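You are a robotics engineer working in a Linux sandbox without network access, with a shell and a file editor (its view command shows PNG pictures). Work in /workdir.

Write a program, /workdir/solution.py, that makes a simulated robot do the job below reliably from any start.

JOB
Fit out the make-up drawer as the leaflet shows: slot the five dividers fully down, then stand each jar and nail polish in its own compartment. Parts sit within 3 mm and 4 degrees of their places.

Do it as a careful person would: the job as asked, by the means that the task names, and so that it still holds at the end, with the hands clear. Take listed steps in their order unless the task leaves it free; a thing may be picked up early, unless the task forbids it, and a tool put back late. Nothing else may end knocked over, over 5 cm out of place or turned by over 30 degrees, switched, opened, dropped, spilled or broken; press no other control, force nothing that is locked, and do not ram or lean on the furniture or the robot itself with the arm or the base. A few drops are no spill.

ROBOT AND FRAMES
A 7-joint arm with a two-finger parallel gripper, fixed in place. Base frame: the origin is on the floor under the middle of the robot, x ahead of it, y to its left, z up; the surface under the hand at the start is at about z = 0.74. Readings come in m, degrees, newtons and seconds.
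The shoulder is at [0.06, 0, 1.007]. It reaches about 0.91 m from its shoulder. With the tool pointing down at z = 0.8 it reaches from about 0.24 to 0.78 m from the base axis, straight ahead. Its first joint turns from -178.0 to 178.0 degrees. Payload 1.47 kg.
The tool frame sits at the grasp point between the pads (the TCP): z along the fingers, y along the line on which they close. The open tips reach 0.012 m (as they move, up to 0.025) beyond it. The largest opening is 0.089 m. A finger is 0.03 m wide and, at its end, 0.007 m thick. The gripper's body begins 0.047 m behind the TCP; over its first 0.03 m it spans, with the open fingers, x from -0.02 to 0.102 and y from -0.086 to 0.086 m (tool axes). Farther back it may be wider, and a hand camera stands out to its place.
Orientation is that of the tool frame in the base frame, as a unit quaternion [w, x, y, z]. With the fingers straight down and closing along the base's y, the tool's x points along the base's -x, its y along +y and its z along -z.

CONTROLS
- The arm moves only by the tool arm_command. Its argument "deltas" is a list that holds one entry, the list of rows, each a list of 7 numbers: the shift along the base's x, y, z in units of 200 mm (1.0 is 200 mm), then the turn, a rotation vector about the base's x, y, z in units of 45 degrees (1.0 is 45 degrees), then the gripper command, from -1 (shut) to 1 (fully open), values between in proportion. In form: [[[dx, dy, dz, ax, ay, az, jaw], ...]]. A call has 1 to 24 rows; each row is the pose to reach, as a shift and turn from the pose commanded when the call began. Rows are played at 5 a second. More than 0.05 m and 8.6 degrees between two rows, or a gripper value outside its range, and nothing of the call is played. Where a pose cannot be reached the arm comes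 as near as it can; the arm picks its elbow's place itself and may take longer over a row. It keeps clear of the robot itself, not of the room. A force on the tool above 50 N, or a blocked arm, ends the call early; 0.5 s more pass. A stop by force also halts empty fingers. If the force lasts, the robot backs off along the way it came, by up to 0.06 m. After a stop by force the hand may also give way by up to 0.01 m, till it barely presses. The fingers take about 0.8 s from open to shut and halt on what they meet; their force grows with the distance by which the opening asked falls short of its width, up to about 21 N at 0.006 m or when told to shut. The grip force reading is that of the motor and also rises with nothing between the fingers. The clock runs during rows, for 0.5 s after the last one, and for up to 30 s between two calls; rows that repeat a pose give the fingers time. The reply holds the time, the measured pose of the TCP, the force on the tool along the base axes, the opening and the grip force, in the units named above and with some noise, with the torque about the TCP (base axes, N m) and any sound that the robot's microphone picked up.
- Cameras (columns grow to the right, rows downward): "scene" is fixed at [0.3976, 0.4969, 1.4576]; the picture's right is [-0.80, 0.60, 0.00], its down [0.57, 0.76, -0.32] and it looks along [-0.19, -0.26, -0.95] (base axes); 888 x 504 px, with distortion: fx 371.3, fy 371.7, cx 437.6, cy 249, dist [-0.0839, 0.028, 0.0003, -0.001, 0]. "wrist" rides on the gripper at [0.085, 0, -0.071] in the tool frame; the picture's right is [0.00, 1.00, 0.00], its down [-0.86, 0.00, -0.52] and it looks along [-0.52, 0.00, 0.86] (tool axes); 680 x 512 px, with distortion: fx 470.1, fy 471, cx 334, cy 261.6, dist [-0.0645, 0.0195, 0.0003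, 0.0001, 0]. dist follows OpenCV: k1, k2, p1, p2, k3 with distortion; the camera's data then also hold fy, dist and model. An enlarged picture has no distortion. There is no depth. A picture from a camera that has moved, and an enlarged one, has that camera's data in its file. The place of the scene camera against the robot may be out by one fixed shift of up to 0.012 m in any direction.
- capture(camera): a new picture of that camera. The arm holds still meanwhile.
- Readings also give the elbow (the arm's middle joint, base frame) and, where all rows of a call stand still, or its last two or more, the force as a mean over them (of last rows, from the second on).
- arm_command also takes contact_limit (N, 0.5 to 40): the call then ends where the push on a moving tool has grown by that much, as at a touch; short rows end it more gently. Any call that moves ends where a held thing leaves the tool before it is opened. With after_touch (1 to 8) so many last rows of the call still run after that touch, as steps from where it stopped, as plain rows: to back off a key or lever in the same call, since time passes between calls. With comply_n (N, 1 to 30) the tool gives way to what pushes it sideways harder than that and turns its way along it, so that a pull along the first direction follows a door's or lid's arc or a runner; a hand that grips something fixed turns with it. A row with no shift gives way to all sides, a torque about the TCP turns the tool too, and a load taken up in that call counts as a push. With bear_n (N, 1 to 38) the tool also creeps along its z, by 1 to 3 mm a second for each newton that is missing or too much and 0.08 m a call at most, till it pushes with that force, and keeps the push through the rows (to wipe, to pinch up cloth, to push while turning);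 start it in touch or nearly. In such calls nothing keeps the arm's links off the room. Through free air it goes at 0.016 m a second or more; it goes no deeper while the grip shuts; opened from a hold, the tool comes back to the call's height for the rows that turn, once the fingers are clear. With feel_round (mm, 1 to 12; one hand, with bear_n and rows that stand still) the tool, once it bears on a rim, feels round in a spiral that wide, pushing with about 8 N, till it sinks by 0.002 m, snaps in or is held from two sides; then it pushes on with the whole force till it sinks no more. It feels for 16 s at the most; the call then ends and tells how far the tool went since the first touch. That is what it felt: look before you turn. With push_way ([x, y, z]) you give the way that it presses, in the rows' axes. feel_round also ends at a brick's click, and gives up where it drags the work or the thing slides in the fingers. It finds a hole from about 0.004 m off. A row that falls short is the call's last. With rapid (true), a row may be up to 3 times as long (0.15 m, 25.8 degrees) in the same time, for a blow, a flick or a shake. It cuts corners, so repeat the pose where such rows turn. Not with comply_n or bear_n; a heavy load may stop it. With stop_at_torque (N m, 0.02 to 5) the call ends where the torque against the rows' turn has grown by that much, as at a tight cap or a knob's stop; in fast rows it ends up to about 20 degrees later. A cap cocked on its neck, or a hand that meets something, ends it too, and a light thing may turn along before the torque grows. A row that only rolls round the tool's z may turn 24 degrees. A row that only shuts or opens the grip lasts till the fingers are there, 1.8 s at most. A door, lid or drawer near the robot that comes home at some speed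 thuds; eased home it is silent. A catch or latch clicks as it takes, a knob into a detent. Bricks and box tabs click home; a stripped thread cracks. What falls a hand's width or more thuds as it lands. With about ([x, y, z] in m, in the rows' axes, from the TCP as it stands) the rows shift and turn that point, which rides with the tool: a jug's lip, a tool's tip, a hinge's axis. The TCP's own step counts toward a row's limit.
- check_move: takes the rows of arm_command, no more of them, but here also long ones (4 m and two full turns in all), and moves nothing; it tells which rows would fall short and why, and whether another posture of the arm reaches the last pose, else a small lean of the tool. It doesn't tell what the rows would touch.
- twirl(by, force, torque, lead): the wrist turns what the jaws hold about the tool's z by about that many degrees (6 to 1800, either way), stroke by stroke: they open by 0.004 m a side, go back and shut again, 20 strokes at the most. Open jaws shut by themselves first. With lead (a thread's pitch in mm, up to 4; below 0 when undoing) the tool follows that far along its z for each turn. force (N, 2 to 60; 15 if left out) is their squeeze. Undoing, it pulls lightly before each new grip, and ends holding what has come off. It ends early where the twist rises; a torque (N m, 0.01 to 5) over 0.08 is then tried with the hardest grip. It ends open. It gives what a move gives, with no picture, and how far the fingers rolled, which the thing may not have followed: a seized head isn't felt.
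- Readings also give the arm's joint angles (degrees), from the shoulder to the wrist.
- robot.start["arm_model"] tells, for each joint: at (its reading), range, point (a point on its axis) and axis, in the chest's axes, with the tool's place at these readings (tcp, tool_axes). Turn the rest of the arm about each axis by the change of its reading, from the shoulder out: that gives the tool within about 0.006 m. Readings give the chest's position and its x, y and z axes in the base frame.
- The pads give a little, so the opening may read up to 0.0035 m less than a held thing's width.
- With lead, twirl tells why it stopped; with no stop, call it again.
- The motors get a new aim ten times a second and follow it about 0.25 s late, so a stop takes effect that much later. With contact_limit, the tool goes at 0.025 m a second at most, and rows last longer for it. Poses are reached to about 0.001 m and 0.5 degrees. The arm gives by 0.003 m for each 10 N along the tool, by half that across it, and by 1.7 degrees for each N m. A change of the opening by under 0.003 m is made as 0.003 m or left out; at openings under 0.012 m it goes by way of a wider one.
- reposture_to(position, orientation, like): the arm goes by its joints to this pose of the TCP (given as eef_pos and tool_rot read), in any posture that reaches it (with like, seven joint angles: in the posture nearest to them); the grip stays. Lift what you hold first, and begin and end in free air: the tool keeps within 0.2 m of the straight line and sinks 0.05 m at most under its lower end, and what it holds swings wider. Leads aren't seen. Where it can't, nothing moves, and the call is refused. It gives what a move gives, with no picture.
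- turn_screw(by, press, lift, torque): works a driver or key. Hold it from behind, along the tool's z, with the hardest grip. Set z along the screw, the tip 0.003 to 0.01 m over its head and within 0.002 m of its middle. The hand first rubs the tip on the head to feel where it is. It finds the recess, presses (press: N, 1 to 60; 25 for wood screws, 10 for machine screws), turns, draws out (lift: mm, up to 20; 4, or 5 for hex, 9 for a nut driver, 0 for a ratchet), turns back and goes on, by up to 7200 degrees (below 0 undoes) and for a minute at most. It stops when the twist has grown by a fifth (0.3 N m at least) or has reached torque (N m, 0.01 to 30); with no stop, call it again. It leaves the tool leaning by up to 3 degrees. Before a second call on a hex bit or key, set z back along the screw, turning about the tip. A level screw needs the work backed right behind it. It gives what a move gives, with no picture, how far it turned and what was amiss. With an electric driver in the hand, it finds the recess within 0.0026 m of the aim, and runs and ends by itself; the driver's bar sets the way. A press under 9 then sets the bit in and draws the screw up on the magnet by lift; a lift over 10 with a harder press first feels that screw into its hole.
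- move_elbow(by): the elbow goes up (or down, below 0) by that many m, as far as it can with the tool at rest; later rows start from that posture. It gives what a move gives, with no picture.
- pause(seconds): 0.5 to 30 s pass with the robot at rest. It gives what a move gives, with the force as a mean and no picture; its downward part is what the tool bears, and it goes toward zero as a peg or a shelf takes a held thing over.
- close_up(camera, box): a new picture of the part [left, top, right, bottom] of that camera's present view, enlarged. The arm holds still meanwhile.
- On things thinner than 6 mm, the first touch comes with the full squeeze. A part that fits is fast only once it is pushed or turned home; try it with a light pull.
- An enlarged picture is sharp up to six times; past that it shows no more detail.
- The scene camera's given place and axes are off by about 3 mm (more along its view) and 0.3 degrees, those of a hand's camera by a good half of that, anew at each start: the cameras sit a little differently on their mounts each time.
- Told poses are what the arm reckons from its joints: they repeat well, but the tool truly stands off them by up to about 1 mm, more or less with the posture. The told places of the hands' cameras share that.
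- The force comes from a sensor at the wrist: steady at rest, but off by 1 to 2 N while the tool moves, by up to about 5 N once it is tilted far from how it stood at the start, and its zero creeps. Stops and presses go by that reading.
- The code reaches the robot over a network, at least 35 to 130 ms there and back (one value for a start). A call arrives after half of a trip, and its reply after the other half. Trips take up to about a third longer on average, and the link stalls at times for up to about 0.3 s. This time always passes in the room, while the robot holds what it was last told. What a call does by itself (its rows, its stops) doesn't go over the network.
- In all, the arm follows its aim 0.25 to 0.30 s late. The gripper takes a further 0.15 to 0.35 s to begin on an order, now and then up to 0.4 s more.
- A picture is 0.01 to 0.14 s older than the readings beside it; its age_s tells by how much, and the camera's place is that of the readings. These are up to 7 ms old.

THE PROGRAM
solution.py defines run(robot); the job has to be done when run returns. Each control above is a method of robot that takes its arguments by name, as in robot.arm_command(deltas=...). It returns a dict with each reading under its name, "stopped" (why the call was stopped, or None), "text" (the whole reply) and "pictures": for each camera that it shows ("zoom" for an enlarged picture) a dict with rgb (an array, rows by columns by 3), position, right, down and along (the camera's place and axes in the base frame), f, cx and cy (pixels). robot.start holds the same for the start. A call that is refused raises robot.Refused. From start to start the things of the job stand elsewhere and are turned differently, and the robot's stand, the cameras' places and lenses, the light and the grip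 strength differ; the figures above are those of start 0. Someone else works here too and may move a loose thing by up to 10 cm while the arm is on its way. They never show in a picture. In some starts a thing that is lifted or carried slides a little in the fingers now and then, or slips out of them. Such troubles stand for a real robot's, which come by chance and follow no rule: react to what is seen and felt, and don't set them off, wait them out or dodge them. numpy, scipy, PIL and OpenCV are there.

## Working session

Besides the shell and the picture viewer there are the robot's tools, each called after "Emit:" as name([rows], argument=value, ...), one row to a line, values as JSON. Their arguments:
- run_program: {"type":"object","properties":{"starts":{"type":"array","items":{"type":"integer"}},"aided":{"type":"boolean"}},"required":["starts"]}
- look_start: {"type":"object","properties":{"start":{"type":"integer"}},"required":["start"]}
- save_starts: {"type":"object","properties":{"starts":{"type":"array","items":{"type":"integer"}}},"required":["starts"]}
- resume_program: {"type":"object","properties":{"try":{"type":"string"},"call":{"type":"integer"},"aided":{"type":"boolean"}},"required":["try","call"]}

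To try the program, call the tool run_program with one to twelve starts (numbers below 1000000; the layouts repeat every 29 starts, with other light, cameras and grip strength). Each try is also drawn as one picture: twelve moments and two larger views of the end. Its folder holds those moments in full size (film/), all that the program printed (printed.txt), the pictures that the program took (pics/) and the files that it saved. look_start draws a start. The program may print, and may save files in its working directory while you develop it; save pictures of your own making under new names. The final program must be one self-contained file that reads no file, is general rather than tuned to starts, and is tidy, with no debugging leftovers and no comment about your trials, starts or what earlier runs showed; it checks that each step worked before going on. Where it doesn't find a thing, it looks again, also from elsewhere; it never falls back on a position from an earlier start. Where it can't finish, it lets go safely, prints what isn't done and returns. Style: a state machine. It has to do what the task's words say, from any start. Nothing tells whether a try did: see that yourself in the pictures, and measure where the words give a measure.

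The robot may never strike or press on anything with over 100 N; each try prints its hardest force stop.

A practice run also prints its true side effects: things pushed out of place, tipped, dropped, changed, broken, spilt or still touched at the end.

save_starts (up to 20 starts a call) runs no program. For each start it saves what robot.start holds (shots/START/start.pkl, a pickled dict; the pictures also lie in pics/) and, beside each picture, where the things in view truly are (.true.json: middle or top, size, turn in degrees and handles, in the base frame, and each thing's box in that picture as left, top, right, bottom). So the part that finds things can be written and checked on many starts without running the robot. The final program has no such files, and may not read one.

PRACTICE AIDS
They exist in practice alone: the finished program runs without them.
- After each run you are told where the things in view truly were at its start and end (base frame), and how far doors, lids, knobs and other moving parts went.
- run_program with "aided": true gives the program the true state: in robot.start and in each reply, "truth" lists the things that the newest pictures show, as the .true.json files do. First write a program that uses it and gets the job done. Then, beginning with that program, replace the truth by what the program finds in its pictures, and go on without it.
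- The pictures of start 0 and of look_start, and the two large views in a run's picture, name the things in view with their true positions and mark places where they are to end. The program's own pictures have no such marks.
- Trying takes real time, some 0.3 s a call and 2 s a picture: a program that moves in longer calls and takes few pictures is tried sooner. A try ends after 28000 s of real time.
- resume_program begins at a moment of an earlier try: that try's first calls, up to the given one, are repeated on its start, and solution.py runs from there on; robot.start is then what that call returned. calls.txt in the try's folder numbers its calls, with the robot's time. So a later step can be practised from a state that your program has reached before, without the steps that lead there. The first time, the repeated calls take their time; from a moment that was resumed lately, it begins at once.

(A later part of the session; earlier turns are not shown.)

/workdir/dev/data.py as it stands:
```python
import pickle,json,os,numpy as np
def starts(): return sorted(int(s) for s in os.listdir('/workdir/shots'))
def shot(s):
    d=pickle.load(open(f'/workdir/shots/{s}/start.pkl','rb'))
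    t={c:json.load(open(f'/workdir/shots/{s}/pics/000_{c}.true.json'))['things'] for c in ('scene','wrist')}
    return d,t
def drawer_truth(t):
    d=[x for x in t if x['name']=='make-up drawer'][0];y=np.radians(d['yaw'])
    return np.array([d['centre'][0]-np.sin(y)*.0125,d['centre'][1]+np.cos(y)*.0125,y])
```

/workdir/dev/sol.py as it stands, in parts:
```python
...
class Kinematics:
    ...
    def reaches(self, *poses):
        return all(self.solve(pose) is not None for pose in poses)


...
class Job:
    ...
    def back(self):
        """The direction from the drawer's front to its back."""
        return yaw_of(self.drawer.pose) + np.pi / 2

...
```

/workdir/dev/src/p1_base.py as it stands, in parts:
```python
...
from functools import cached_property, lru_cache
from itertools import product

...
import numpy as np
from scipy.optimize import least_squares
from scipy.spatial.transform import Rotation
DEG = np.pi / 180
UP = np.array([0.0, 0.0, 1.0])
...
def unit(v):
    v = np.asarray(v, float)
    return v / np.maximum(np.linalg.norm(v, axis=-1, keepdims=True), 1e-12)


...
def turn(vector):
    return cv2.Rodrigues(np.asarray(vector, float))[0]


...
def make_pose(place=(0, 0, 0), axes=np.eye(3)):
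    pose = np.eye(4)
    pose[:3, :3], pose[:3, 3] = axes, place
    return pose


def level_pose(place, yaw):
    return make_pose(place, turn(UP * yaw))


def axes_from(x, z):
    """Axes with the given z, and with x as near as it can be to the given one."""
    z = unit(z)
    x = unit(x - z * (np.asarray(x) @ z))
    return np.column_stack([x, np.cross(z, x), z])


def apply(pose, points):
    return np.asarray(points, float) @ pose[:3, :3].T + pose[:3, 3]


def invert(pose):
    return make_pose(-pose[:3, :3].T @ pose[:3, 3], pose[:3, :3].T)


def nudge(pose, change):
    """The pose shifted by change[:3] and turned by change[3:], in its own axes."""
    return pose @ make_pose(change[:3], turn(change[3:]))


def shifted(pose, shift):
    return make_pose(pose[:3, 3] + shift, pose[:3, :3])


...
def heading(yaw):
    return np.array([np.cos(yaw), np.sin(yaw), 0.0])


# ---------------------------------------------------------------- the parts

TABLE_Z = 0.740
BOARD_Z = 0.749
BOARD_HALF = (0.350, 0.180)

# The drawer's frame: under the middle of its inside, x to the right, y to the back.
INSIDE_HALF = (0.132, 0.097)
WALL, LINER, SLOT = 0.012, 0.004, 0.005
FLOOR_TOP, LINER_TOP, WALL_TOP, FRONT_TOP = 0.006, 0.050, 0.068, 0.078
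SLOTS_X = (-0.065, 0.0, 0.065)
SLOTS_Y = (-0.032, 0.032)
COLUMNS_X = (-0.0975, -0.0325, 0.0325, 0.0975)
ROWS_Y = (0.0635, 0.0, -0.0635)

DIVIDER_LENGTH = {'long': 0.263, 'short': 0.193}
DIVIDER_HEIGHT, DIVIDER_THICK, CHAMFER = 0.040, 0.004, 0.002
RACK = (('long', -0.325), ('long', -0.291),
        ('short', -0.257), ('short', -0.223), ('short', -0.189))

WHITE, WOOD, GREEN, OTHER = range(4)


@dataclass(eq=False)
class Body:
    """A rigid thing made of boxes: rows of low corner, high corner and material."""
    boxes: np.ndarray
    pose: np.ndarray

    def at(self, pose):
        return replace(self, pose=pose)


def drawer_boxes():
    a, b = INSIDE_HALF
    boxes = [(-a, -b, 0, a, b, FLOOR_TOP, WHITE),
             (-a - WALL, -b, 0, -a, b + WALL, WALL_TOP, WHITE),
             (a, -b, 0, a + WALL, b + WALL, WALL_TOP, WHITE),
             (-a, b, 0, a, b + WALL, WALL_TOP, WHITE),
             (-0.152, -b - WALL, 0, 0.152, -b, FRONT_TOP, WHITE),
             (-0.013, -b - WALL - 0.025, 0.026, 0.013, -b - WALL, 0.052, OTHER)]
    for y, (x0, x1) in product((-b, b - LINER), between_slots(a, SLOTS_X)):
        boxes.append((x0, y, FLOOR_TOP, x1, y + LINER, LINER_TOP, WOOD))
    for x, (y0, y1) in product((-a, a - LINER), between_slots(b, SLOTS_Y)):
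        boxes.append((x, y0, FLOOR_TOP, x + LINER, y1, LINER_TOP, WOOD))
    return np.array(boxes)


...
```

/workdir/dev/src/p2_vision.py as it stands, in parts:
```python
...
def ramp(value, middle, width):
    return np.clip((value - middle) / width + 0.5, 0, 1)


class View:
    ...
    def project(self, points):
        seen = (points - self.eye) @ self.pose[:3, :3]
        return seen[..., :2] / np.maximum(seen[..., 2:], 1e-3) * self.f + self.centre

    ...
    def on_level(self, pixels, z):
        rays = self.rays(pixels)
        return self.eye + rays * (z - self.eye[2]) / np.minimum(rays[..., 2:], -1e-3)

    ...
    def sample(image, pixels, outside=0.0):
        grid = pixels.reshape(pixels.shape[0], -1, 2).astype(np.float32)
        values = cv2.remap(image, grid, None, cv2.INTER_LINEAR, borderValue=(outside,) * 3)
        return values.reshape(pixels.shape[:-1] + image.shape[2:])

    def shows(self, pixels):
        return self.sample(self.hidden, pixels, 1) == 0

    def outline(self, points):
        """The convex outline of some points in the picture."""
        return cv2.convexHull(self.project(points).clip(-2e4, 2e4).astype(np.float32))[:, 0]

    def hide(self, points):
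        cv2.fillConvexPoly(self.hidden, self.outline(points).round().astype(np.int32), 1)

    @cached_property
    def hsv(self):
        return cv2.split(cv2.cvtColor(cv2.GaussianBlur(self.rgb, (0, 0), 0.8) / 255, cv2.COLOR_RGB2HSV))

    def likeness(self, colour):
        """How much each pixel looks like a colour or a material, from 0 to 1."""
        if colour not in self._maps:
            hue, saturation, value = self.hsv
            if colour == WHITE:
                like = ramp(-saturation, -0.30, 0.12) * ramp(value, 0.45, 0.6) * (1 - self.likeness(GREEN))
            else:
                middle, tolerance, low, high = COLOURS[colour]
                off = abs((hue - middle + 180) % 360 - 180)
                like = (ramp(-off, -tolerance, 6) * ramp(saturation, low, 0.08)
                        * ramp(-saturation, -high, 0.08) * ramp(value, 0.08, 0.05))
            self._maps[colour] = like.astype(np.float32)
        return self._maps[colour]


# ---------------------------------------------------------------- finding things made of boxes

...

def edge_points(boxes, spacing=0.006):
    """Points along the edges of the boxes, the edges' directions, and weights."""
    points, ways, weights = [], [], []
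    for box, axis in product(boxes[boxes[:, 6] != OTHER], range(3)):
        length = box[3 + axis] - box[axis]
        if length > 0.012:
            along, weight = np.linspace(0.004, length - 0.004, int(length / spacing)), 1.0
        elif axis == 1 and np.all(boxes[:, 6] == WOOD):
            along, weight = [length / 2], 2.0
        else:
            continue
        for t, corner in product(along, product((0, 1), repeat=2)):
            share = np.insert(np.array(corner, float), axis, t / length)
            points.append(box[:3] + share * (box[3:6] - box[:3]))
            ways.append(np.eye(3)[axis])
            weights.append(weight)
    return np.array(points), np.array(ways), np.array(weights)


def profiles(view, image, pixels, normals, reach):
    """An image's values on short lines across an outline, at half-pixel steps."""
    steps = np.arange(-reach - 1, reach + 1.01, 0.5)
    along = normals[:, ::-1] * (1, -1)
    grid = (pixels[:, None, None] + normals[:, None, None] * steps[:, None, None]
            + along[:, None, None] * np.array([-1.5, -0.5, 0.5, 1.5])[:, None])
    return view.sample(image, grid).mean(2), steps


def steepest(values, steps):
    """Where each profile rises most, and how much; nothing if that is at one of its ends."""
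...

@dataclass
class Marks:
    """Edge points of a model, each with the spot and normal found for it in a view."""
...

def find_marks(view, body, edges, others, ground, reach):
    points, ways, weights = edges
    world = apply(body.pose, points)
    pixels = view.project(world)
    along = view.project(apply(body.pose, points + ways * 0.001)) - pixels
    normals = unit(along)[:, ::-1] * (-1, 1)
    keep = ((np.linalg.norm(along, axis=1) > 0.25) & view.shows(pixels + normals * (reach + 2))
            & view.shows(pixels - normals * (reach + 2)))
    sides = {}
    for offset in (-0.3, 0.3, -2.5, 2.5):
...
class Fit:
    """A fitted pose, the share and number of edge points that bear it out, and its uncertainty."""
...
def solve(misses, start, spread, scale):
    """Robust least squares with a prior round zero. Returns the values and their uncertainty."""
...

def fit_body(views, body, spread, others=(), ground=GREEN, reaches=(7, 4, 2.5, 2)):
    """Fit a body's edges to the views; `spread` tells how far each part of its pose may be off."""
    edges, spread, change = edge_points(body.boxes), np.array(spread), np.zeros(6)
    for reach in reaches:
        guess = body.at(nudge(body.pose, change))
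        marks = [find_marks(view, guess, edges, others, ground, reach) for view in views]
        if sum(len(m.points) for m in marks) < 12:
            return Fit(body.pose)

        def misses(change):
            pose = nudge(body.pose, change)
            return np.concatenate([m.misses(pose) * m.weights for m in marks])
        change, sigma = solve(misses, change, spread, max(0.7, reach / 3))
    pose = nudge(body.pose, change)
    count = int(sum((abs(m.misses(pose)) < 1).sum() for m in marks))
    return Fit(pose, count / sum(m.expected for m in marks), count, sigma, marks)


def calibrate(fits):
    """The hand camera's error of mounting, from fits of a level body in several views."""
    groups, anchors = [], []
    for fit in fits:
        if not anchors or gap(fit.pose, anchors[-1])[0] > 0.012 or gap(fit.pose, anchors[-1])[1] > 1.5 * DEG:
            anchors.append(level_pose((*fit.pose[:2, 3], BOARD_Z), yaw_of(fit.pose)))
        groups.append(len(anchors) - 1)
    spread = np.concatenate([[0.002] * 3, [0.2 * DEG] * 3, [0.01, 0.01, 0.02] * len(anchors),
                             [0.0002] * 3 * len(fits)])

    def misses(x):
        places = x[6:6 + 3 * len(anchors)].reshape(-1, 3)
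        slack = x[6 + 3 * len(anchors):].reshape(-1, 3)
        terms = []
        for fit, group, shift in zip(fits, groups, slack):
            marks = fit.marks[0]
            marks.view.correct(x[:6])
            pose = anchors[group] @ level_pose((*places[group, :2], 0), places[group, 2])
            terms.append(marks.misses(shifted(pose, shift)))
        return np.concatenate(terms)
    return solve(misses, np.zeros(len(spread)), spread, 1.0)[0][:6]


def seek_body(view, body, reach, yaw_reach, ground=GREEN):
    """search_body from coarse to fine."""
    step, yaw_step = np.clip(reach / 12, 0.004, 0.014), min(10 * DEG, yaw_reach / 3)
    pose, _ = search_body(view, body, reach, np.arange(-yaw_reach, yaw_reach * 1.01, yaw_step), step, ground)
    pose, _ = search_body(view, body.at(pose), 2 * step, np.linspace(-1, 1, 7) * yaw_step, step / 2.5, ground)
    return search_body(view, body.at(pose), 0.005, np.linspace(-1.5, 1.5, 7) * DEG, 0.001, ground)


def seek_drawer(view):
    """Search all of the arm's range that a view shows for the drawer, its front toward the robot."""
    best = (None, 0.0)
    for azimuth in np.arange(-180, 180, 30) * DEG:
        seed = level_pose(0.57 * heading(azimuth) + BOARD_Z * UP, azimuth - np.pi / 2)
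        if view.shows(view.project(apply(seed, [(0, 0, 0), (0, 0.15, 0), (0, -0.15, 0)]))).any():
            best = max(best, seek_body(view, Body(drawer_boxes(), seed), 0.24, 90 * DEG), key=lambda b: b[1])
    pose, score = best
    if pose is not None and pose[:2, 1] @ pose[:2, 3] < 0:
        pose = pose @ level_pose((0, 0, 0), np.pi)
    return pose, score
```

```bash
cd /workdir; cp -r dev/src dev/src_old; python3 - <<'E'
import re
s=open('dev/src/p1_base.py').read()
head=s[:s.index('# ---------------------------------------------------------------- the parts')]
parts='''# ---------------------------------------------------------------- the parts

TABLE_Z = 0.740
BOARD_Z = 0.749
BOARD_HALF = (0.350, 0.180)

# The drawer's frame: under the middle of its inside, x to the right, y to the back.
INSIDE_HALF = (0.132, 0.097)
WALL, LINER, SLOT = 0.012, 0.004, 0.005
FLOOR_TOP, LINER_TOP, WALL_TOP, FRONT_TOP = 0.006, 0.050, 0.068, 0.078
SLOTS_X = (-0.065, 0.0, 0.065)
SLOTS_Y = (-0.032, 0.032)
COMPARTMENTS = list(product((-0.0975, -0.0325, 0.0325, 0.0975), (-0.0635, 0.0, 0.0635)))

DIVIDER_LENGTH = {'long': 0.263, 'short': 0.193}
DIVIDER_HEIGHT, DIVIDER_THICK, CHAMFER = 0.040, 0.004, 0.002
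RACK = (('long', -0.325), ('long', -0.291),
        ('short', -0.257), ('short', -0.223), ('short', -0.189))

# Turned things: rings (height, radius) of the coloured body, then of the black cap.
SHAPES = {'jar': (((0.0, 0.0238), (0.001, 0.0245), (0.0545, 0.0245), (0.056, 0.023)),),
          'nail polish': (((0.0, 0.0172), (0.001, 0.018), (0.028, 0.018), (0.034, 0.008)),
                          ((0.034, 0.0077), (0.060, 0.0077), (0.061, 0.0067)))}
GROOVE_Z = 0.037
ITEMS = (('pink', 'jar'), ('yellow', 'jar'), ('blue', 'jar'),
         ('teal', 'nail polish'), ('purple', 'nail polish'), ('red', 'nail polish'))

WHITE, WOOD, GREEN, OTHER = range(4)


@dataclass(eq=False)
class Body:
    """A rigid thing made of boxes: rows of low corner, high corner and material."""
    boxes: np.ndarray
    pose: np.ndarray

    def at(self, pose):
        return replace(self, pose=pose)

    def hit(self, eye, rays):
        """How far each ray goes until it meets the thing, and the material there."""
        origin, local = apply(invert(self.pose), eye), rays @ self.pose[:3, :3]
        inverse = 1 / np.where(abs(local) < 1e-9, 1e-9, local)[:, None]
        a, b = (self.boxes[:, :3] - origin) * inverse, (self.boxes[:, 3:6] - origin) * inverse
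        enter, leave = np.minimum(a, b).max(2), np.maximum(a, b).min(2)
        enter[(enter > leave) | (enter < 0)] = np.inf
        return enter.min(1), self.boxes[enter.argmin(1), 6]

    def distance(self, points):
        """The least distance of some points from the thing."""
        local = apply(invert(self.pose), points)
        apart = np.maximum(self.boxes[:, :3] - local.max(0), local.min(0) - self.boxes[:, 3:6]).max(1)
        boxes = self.boxes[apart <= max(0.03, apart.min())]
        beyond = np.maximum(boxes[:, :3] - local[:, None], local[:, None] - boxes[:, 3:6])
        return (np.linalg.norm(np.maximum(beyond, 0), axis=2) + np.minimum(beyond.max(2), 0)).min()

    def skin(self):
        return box_skin(self.boxes[:, :3].min(0), self.boxes[:, 3:6].max(0), 0.01)


@dataclass(eq=False)
class Turned:
    """A jar or a nail polish. Its frame lies in the middle of its foot, with z along its axis."""
    colour: str
    kind: str
    pose: np.ndarray

    def at(self, pose):
        return replace(self, pose=pose)

    @property
    def cylinders(self):
        """Low end, high end and radius of the body and of the cap."""
        return [(rings[0][0], rings[-1][0], rings[1][1]) for rings in SHAPES[self.kind]]

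    @property
    def middle(self):
        return apply(self.pose, UP * self.cylinders[0][1] / 2)

    def hit(self, eye, rays):
        origin, local = apply(invert(self.pose), eye), rays @ self.pose[:3, :3] + 1e-9
        slope = (local[:, :2] ** 2).sum(1)
        nearest = -(local[:, :2] @ origin[:2]) / slope
        distance = np.full(len(rays), np.inf)
        for low, high, radius in self.cylinders:
            square = nearest ** 2 - (origin[:2] @ origin[:2] - (radius + 0.002) ** 2) / slope
            half = np.sqrt(np.maximum(square, 0))
            ends = np.sort((np.array([[low], [high + 0.002]]) - origin[2]) / local[:, 2], axis=0)
            enter, leave = np.maximum(nearest - half, ends[0]), np.minimum(nearest + half, ends[1])
            distance = np.minimum(distance, np.where((enter < leave) & (enter > 0), enter, np.inf))
        return distance, np.full(len(rays), OTHER)

    def distance(self, points):
        x, y, z = apply(invert(self.pose), points).T
        beyond = np.array([(np.hypot(x, y) - radius, np.maximum(low - z, z - high))
                           for low, high, radius in self.cylinders])
        return (np.linalg.norm(np.maximum(beyond, 0), axis=1) + np.minimum(beyond.max(1), 0)).min()

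    def skin(self):
        return np.vstack([ring_points(tuple((z, radius) for z in np.linspace(low, high, 5)), 20)
                          for low, high, radius in self.cylinders])


@lru_cache(maxsize=None)
def ring_points(rings, count=48):
    return np.array([radius * heading(angle) + z * UP for z, radius in rings
                     for angle in np.arange(count) * 2 * np.pi / count])


def corners(low, high):
    return np.array(list(product(*zip(low, high))), float)


def box_skin(low, high, spacing):
    lines = [np.linspace(a, b, max(2, int(np.ceil((b - a) / spacing)) + 1)) for a, b in zip(low, high)]
    points = np.array(list(product(*lines)))
    return points[(np.isclose(points, low) | np.isclose(points, high)).any(1)]


'''
rest=s[s.index('def drawer_boxes'):]
open('dev/src/p1_base.py','w').write(head+parts+rest)

s=open('dev/src/p2_vision.py').read()
a=s.index('# ---------------------------------------------------------------- finding things made of boxes')
view=s[:a]
new='''# ---------------------------------------------------------------- fitting models to pictures

def cast(eye, rays, things, ground):
    """The material that each ray meets first, and how far away."""
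    material = np.full(len(rays), ground)
    distance = (TABLE_Z - eye[2]) / np.minimum(rays[:, 2], -1e-3)
    for thing in things:
        far, kind = thing.hit(eye, rays)
        nearer = far < distance
        material[nearer], distance[nearer] = kind[nearer], far[nearer]
    return material, distance


def search_level(view, start, pattern, reach, yaws, step):
    """Try a grid of level poses round `start`; return the best and its score (0 to 1).

    pattern(pose) lists pairs of an image and the points where that image should be bright."""
    span = np.arange(-reach, reach + step / 2, step)
    shifts = np.array([(x, y, 0) for x, y in product(span, span) if np.hypot(x, y) <= reach + step / 2])
    moved = (shifts @ view.pose[:3, :3]).astype(np.float32)
    best = (start, 0.0)
    for yaw in yaws:
        pose, scores = start @ level_pose((0, 0, 0), yaw), []
        for image, points in pattern(pose):
            spots = ((points - view.eye) @ view.pose[:3, :3]).astype(np.float32) + moved[:, None]
            pixels = spots[..., :2] / np.maximum(spots[..., 2:], 1e-3) * view.f + view.centre
            scores.append(view.sample(image, pixels, 0.35).mean(1))
        score = np.mean(scores, 0)
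        if score.max() > best[1]:
            best = (shifted(pose, shifts[score.argmax()]), float(score.max()))
    return best


def search_body(view, body, reach, yaws, step, ground):
    """search_level for a thing made of boxes, by the colours of its materials."""
    low, high = body.boxes[:, :3].min(0), body.boxes[:, 3:6].max(0)
    margin = np.array([0.03, 0.03, 0])
    aims = np.random.default_rng(0).uniform(low - margin, high + margin, (2000, 3))
    blur = max(0.5, 0.4 * step * view.f / np.linalg.norm(body.pose[:3, 3] - view.eye))
    images = {m: cv2.GaussianBlur(np.where(view.hidden, np.float32(0.35), view.likeness(m)), (0, 0), blur)
              for m in (WHITE, WOOD, GREEN)}

    def pattern(pose):
        rays = unit(apply(pose, aims) - view.eye)
        material, distance = cast(view.eye, rays, [body.at(pose)], ground)
        points = view.eye + rays * distance[:, None]
        return [(image, points[material == m][:160]) for m, image in images.items() if (material == m).sum() > 10]
    return search_level(view, body.pose, pattern, reach, yaws, step)


def seek_body(view, body, reach, yaw_reach, ground=GREEN):
    """search_body from coarse to fine."""
    step, yaw_step = np.clip(reach / 12, 0.004, 0.014), min(10 * DEG, yaw_reach / 3)
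    pose, _ = search_body(view, body, reach, np.arange(-yaw_reach, yaw_reach * 1.01, yaw_step), step, ground)
    pose, _ = search_body(view, body.at(pose), 2 * step, np.linspace(-1, 1, 7) * yaw_step, step / 2.5, ground)
    return search_body(view, body.at(pose), 0.005, np.linspace(-1.5, 1.5, 7) * DEG, 0.001, ground)


'''
def grab(name,nxt):
    return s[s.index(name):s.index(nxt)]
seek_drawer=s[s.index('def seek_drawer'):]+'\n\n'
edge=grab('def edge_points','def profiles')
prof=grab('def profiles','def find_marks')
marks=grab('def find_marks','@dataclass\nclass Fit').replace('def find_marks(view, body, edges, others, ground, reach):\n    points, ways, weights = edges','def box_marks(view, body, others, ground, reach):\n    """Look for the edges of a thing made of boxes where two materials meet in the view."""\n    points, ways, weights = edge_points(tuple(map(tuple, body.boxes)))')
edge=edge.replace('def edge_points','@lru_cache(maxsize=32)\ndef edge_points').replace("    points, ways, weights = [], [], []\n","    boxes, points, ways, weights = np.array(boxes), [], [], []\n")
turned='''def outline_points(view, pose, rings, count):
    """Points of a turned part that make its outline in a view, their pixels and inward normals."""
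    points = ring_points(rings)
    pixels = view.project(apply(pose, points))
    loop = cv2.convexHull(pixels.astype(np.float32), returnPoints=False)[:, 0]
    loop = np.append(loop, loop[0])
    sides = np.diff(pixels[loop], axis=0)
    run = np.concatenate([[0], np.cumsum(np.linalg.norm(sides, axis=1))])
    at = np.linspace(0, run[-1], count, endpoint=False)
    points = np.column_stack([np.interp(at, run, column) for column in points[loop].T])
    normals = unit(sides)[np.searchsorted(run, at, 'right') - 1][:, ::-1] * (-1, 1)
    return points, view.project(apply(pose, points)), normals


def turned_marks(view, item, others, ground, reach):
    """Look for the outline of the coloured body and of the black cap."""
    parts, found, expected = SHAPES[item.kind], [], 0
    from_top = apply(invert(item.pose), view.eye)[2] > parts[0][-1][0]
    for index, rings in enumerate(parts):
        points, pixels, normals = outline_points(view, item.pose, rings, 24 if index else 60)
        keep = view.shows(pixels + normals * 3) & view.shows(pixels - normals * 3)
        for offset in (-1.5, 1.5):
            distance = cast(view.eye, view.rays(pixels + normals * offset), others, ground)[1]
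            keep &= distance > np.linalg.norm(apply(item.pose, points) - view.eye, axis=1) - 0.008
        if len(parts) > 1 and (index == 0 or not from_top):
            cover = view.outline(apply(item.pose, ring_points(parts[1 - index])))
            keep &= [cv2.pointPolygonTest(cover, tuple(p), True) < -2 for p in pixels.tolist()]
        if keep.any():
            points, pixels, normals = points[keep], pixels[keep], normals[keep]
            image = view.darkness if index else view.likeness(item.colour)
            place, rise = steepest(*profiles(view, image, pixels, normals, reach))
            pixels = pixels + normals * place[:, None]
            good = (rise > 0.3) & view.shows(pixels - normals * 2)
            found.append(np.column_stack([points, pixels, normals, np.full(len(good), 1 - index / 2)])[good])
            expected += len(good)
    rows = np.vstack(found or [np.zeros((0, 8))])
    return Marks(view, rows[:, :3], rows[:, 3:5], rows[:, 5:7], rows[:, 7], expected)


'''
fit=grab('@dataclass\nclass Fit','def fit_body')
fit+='''def fit_thing(views, thing, spread, others=(), ground=WHITE, reaches=(7, 4, 2.5, 2)):
    """Fit a thing's edges to the views; `spread` tells how far each part of its pose may be off."""
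    find_marks = box_marks if isinstance(thing, Body) else turned_marks
    spread, change = np.array(spread), np.zeros(6)
    for reach in reaches:
        guess = thing.at(nudge(thing.pose, change))
        marks = [find_marks(view, guess, others, ground, reach) for view in views]
        if sum(len(m.points) for m in marks) < 12:
            return Fit(thing.pose)

        def misses(change):
            pose = nudge(thing.pose, change)
            return np.concatenate([m.misses(pose) * m.weights for m in marks])
        change, sigma = solve(misses, change, spread, max(0.7, reach / 3))
    pose = nudge(thing.pose, change)
    count = int(sum((abs(m.misses(pose)) < 0.5 * reaches[-1]).sum() for m in marks))
    return Fit(pose, count / sum(m.expected for m in marks), count, sigma, marks)


'''
cal=grab('def calibrate','def seek_body')
view=view.replace('''    def likeness(self, colour):''','''    @cached_property
    def darkness(self):
        return -0.6 * np.log(cv2.GaussianBlur(self.rgb, (0, 0), 0.6).max(2) + 12)

    def likeness(self, colour):''')
open('dev/src/p2_vision.py','w').write(view+new+seek_drawer+edge+prof+marks+turned+fit+cal.rstrip()+'\n')
E
cat > dev/src/p3_find.py <<'E'


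# ---------------------------------------------------------------- finding jars and nail polishes

FREE = (0.03, 0.03, 0.03, 40 * DEG, 40 * DEG, 0.1 * DEG)
STANDING = (0.02, 0.02, 0.001, 0.3 * DEG, 0.3 * DEG, 0.1 * DEG)


def blob_rays(view, item):
    """Rays to the patches of the item's colour that are about as large as it is."""
    mask = ((view.likeness(item.colour) > 0.5) & (view.hidden == 0)).astype(np.uint8)
    mask = cv2.morphologyEx(mask, cv2.MORPH_OPEN, np.ones((3, 3), np.uint8))
    _, _, stats, centres = cv2.connectedComponentsWithStats(mask)
    _, height, radius = item.cylinders[0]
    rays = []
    for area, centre in sorted(zip(stats[1:, 4], centres[1:]), key=lambda blob: -blob[0])[:12]:
        scale = np.linalg.norm(view.on_level(centre, BOARD_Z + height / 2) - view.eye) / view.f
        if 0.25 < area * scale ** 2 / (2 * radius * height) < 3:
            rays.append(view.rays(centre))
    return rays


def item_seeds(views, item):
    """Points where the middle of the item may be: where rays cross, or meet its height."""
    lines = [(view.eye, ray) for view in views for ray in blob_rays(view, item)]
    crossings = []
    for (a, way_a), (b, way_b) in combinations(lines, 2):
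        if np.linalg.norm(a - b) > 0.05 and way_a @ way_b < 0.985:
            s, t = np.linalg.lstsq(np.column_stack([way_a, -way_b]), b - a, rcond=None)[0]
            p, q = a + s * way_a, b + t * way_b
            if np.linalg.norm(p - q) < 0.018 and TABLE_Z < p[2] < TABLE_Z + 0.13:
                crossings.append((np.linalg.norm(p - q), (p + q) / 2))
    z = BOARD_Z + item.cylinders[0][1] / 2
    points = [point for _, point in sorted(crossings, key=lambda c: c[0])]
    points += [eye + ray * (z - eye[2]) / ray[2] for eye, ray in lines if ray[2] < -0.2]
    seeds = []
    for point in points:
        if all(np.linalg.norm(point - seed) > 0.025 for seed in seeds):
            seeds.append(point)
    return seeds


def groove_depth(views, pose):
    """How much darker the jar is along the line where the groove under its lid should be."""
    depths = [0.0]
    for view in views:
        eye = apply(invert(pose), view.eye)
        if np.hypot(*eye[:2]) > 0.35 * abs(eye[2]):
            arc = [0.0245 * heading(np.arctan2(eye[1], eye[0]) + a) for a in np.linspace(-0.7, 0.7, 15)]
            pixels = view.project(apply(pose, np.add(arc, UP * (GROOVE_Z + np.linspace(-0.005, 0.005, 21))[:, None, None])))
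            seen = view.shows(pixels).all(0)
            if seen.sum() > 5:
                dark = np.median(view.sample(view.darkness, pixels)[:, seen], axis=1)
                depths.append((dark[4:-4] - np.maximum(dark[:-8], dark[8:])).max())
    return max(depths)


def locate_item(views, item, others, near=None):
    """Fit the item to the views in every likely place and posture; return the best fit."""
    half = item.cylinders[0][1] / 2
    turns = 4 if item.kind == 'jar' else 8
    postures = [np.eye(3)] + [axes_from(UP, heading(k * np.pi / 4)) for k in range(turns)]
    seeds = [seed for seed in item_seeds(views, item) if near is None or np.linalg.norm(seed - near) < 0.16]
    guesses = [] if item.pose is None else [item.pose]
    guesses += [make_pose(seed - axes[:, 2] * half, axes) for axes in postures for seed in seeds[:5]]
    best = Fit(item.pose)
    for guess in guesses:
        fit = fit_thing(views, item.at(guess), FREE, others, reaches=(14, 8, 4, 3))
        if fit.count > 25 and fit.support > best.support and TABLE_Z < item.at(fit.pose).middle[2] < TABLE_Z + 0.13:
            best = fit
        if best.support > 0.85:
            break
    if best.support and item.kind == 'jar':
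        flipped = best.pose @ make_pose(2 * half * UP, turn((np.pi, 0, 0)))
        evidence = groove_depth(views, flipped) - groove_depth(views, best.pose)
        if evidence + 0.02 * (flipped[2, 2] - best.pose[2, 2]) > 0:
            best = replace(best, pose=flipped)
    return best


# ---------------------------------------------------------------- the leaflet

# The card's frame: in the middle of its foot, x to the right, y up along its face.
CARD_SIZE, CARD_LEAN = (0.420, 0.297), 27 * DEG
CARD = make_pose((0, 0, 0), turn((np.pi / 2 - CARD_LEAN, 0, 0)))
RULES_ACROSS = [((-0.2, y), (0.2, y)) for y in (0.007, 0.137, 0.267)]
RULES_UPWARD = [((x, 0.007), (x, 0.267)) for x in (-0.2005, -0.1006, 0.2005)] + [
    ((0.0, 0.137), (0.0, 0.267)), ((0.1006, 0.137), (0.1006, 0.267)), ((0.05, 0.007), (0.05, 0.137))]
PLAN_MIDDLE, PLAN_SCALE = np.array([0.1252, 0.069]), 0.4245


def on_card(pose, points):
    points = np.asarray(points)
    return apply(pose @ CARD, np.concatenate([points, np.zeros_like(points[..., :1])], -1))


def seek_leaflet(view, guess):
    """Find the leaflet by the rules between its panels, in a view that has it upright."""
    light = -view.darkness
    ridges = [ramp(np.minimum(np.roll(light, 3, axis), np.roll(light, -3, axis)) - light, 0.025, 0.03)
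              for axis in (0, 1)]
    lines = [np.vstack([np.linspace(a, b, 24) for a, b in rules]) for rules in (RULES_ACROSS, RULES_UPWARD)]
    pose, score = guess, 0.0
    for reach, yaw_reach, step, width in ((0.11, 14 * DEG, 0.004, 5), (0.008, 2 * DEG, 0.001, 2)):
        images = [cv2.dilate(cv2.blur(ridge, shape[::-1]), np.ones((width, width), np.uint8))
                  for ridge, shape in zip(ridges, ((1, 5), (5, 1)))]
        pose, score = search_level(view, pose, lambda p: [(i, on_card(p, x)) for i, x in zip(images, lines)],
                                   reach, np.linspace(-yaw_reach, yaw_reach, 21), step)
    return pose, score


def read_plan(view, pose):
    """The compartment that the leaflet's view from above gives to each colour, if all are legible."""
    disc = ring_points(((0, 0.0045), (0, 0.006)), 12)[:, :2]
    pixels = view.project(on_card(pose, PLAN_MIDDLE + PLAN_SCALE * np.array(COMPARTMENTS)[:, None] + disc))
    shares = np.array([view.sample(view.likeness(colour), pixels).mean(1) for colour, _ in ITEMS])
    rows, cells = linear_sum_assignment(-shares)
    if shares[rows, cells].min() < 0.15:
        return None
    return {colour: COMPARTMENTS[cell] for (colour, _), cell in zip(ITEMS, cells)}
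E
sed -i 's/^from itertools import product/from itertools import combinations, product/; s/^from scipy.optimize import least_squares/from scipy.optimize import least_squares, linear_sum_assignment/' dev/src/p1_base.py
python3 - <<'E'
import sys; sys.path.insert(0,'/workdir/dev')
from data import *
import numpy as np
P=[]
for s in starts():
    st,tr=shot(s)
    T={t['name']:t for t in tr['scene']}
    if 'green work board' not in T: continue
    b=T['green work board']; a=np.radians(b['yaw']); c=np.array(b['centre'][:2])
    if np.array([-np.sin(a),np.cos(a)])@c<0: a+=np.pi
    R=np.array([[np.cos(a),np.sin(a)],[-np.sin(a),np.cos(a)]])
    for n,t in T.items():
        if 'jar' in n or 'polish' in n: P.append(R@(np.array(t['centre'][:2])-c))
        if 'chest' in n: print(s,n,(R@(np.array(t['centre'][:2])-c)).round(3),t['yaw']-b['yaw'])
P=np.array(P); print(P.min(0),P.max(0))
E
```

```text
19 chest leaflet [0.453 0.368] 0.0
[ 0.00282843 -0.19666521] [0.403462   0.23732204]
```

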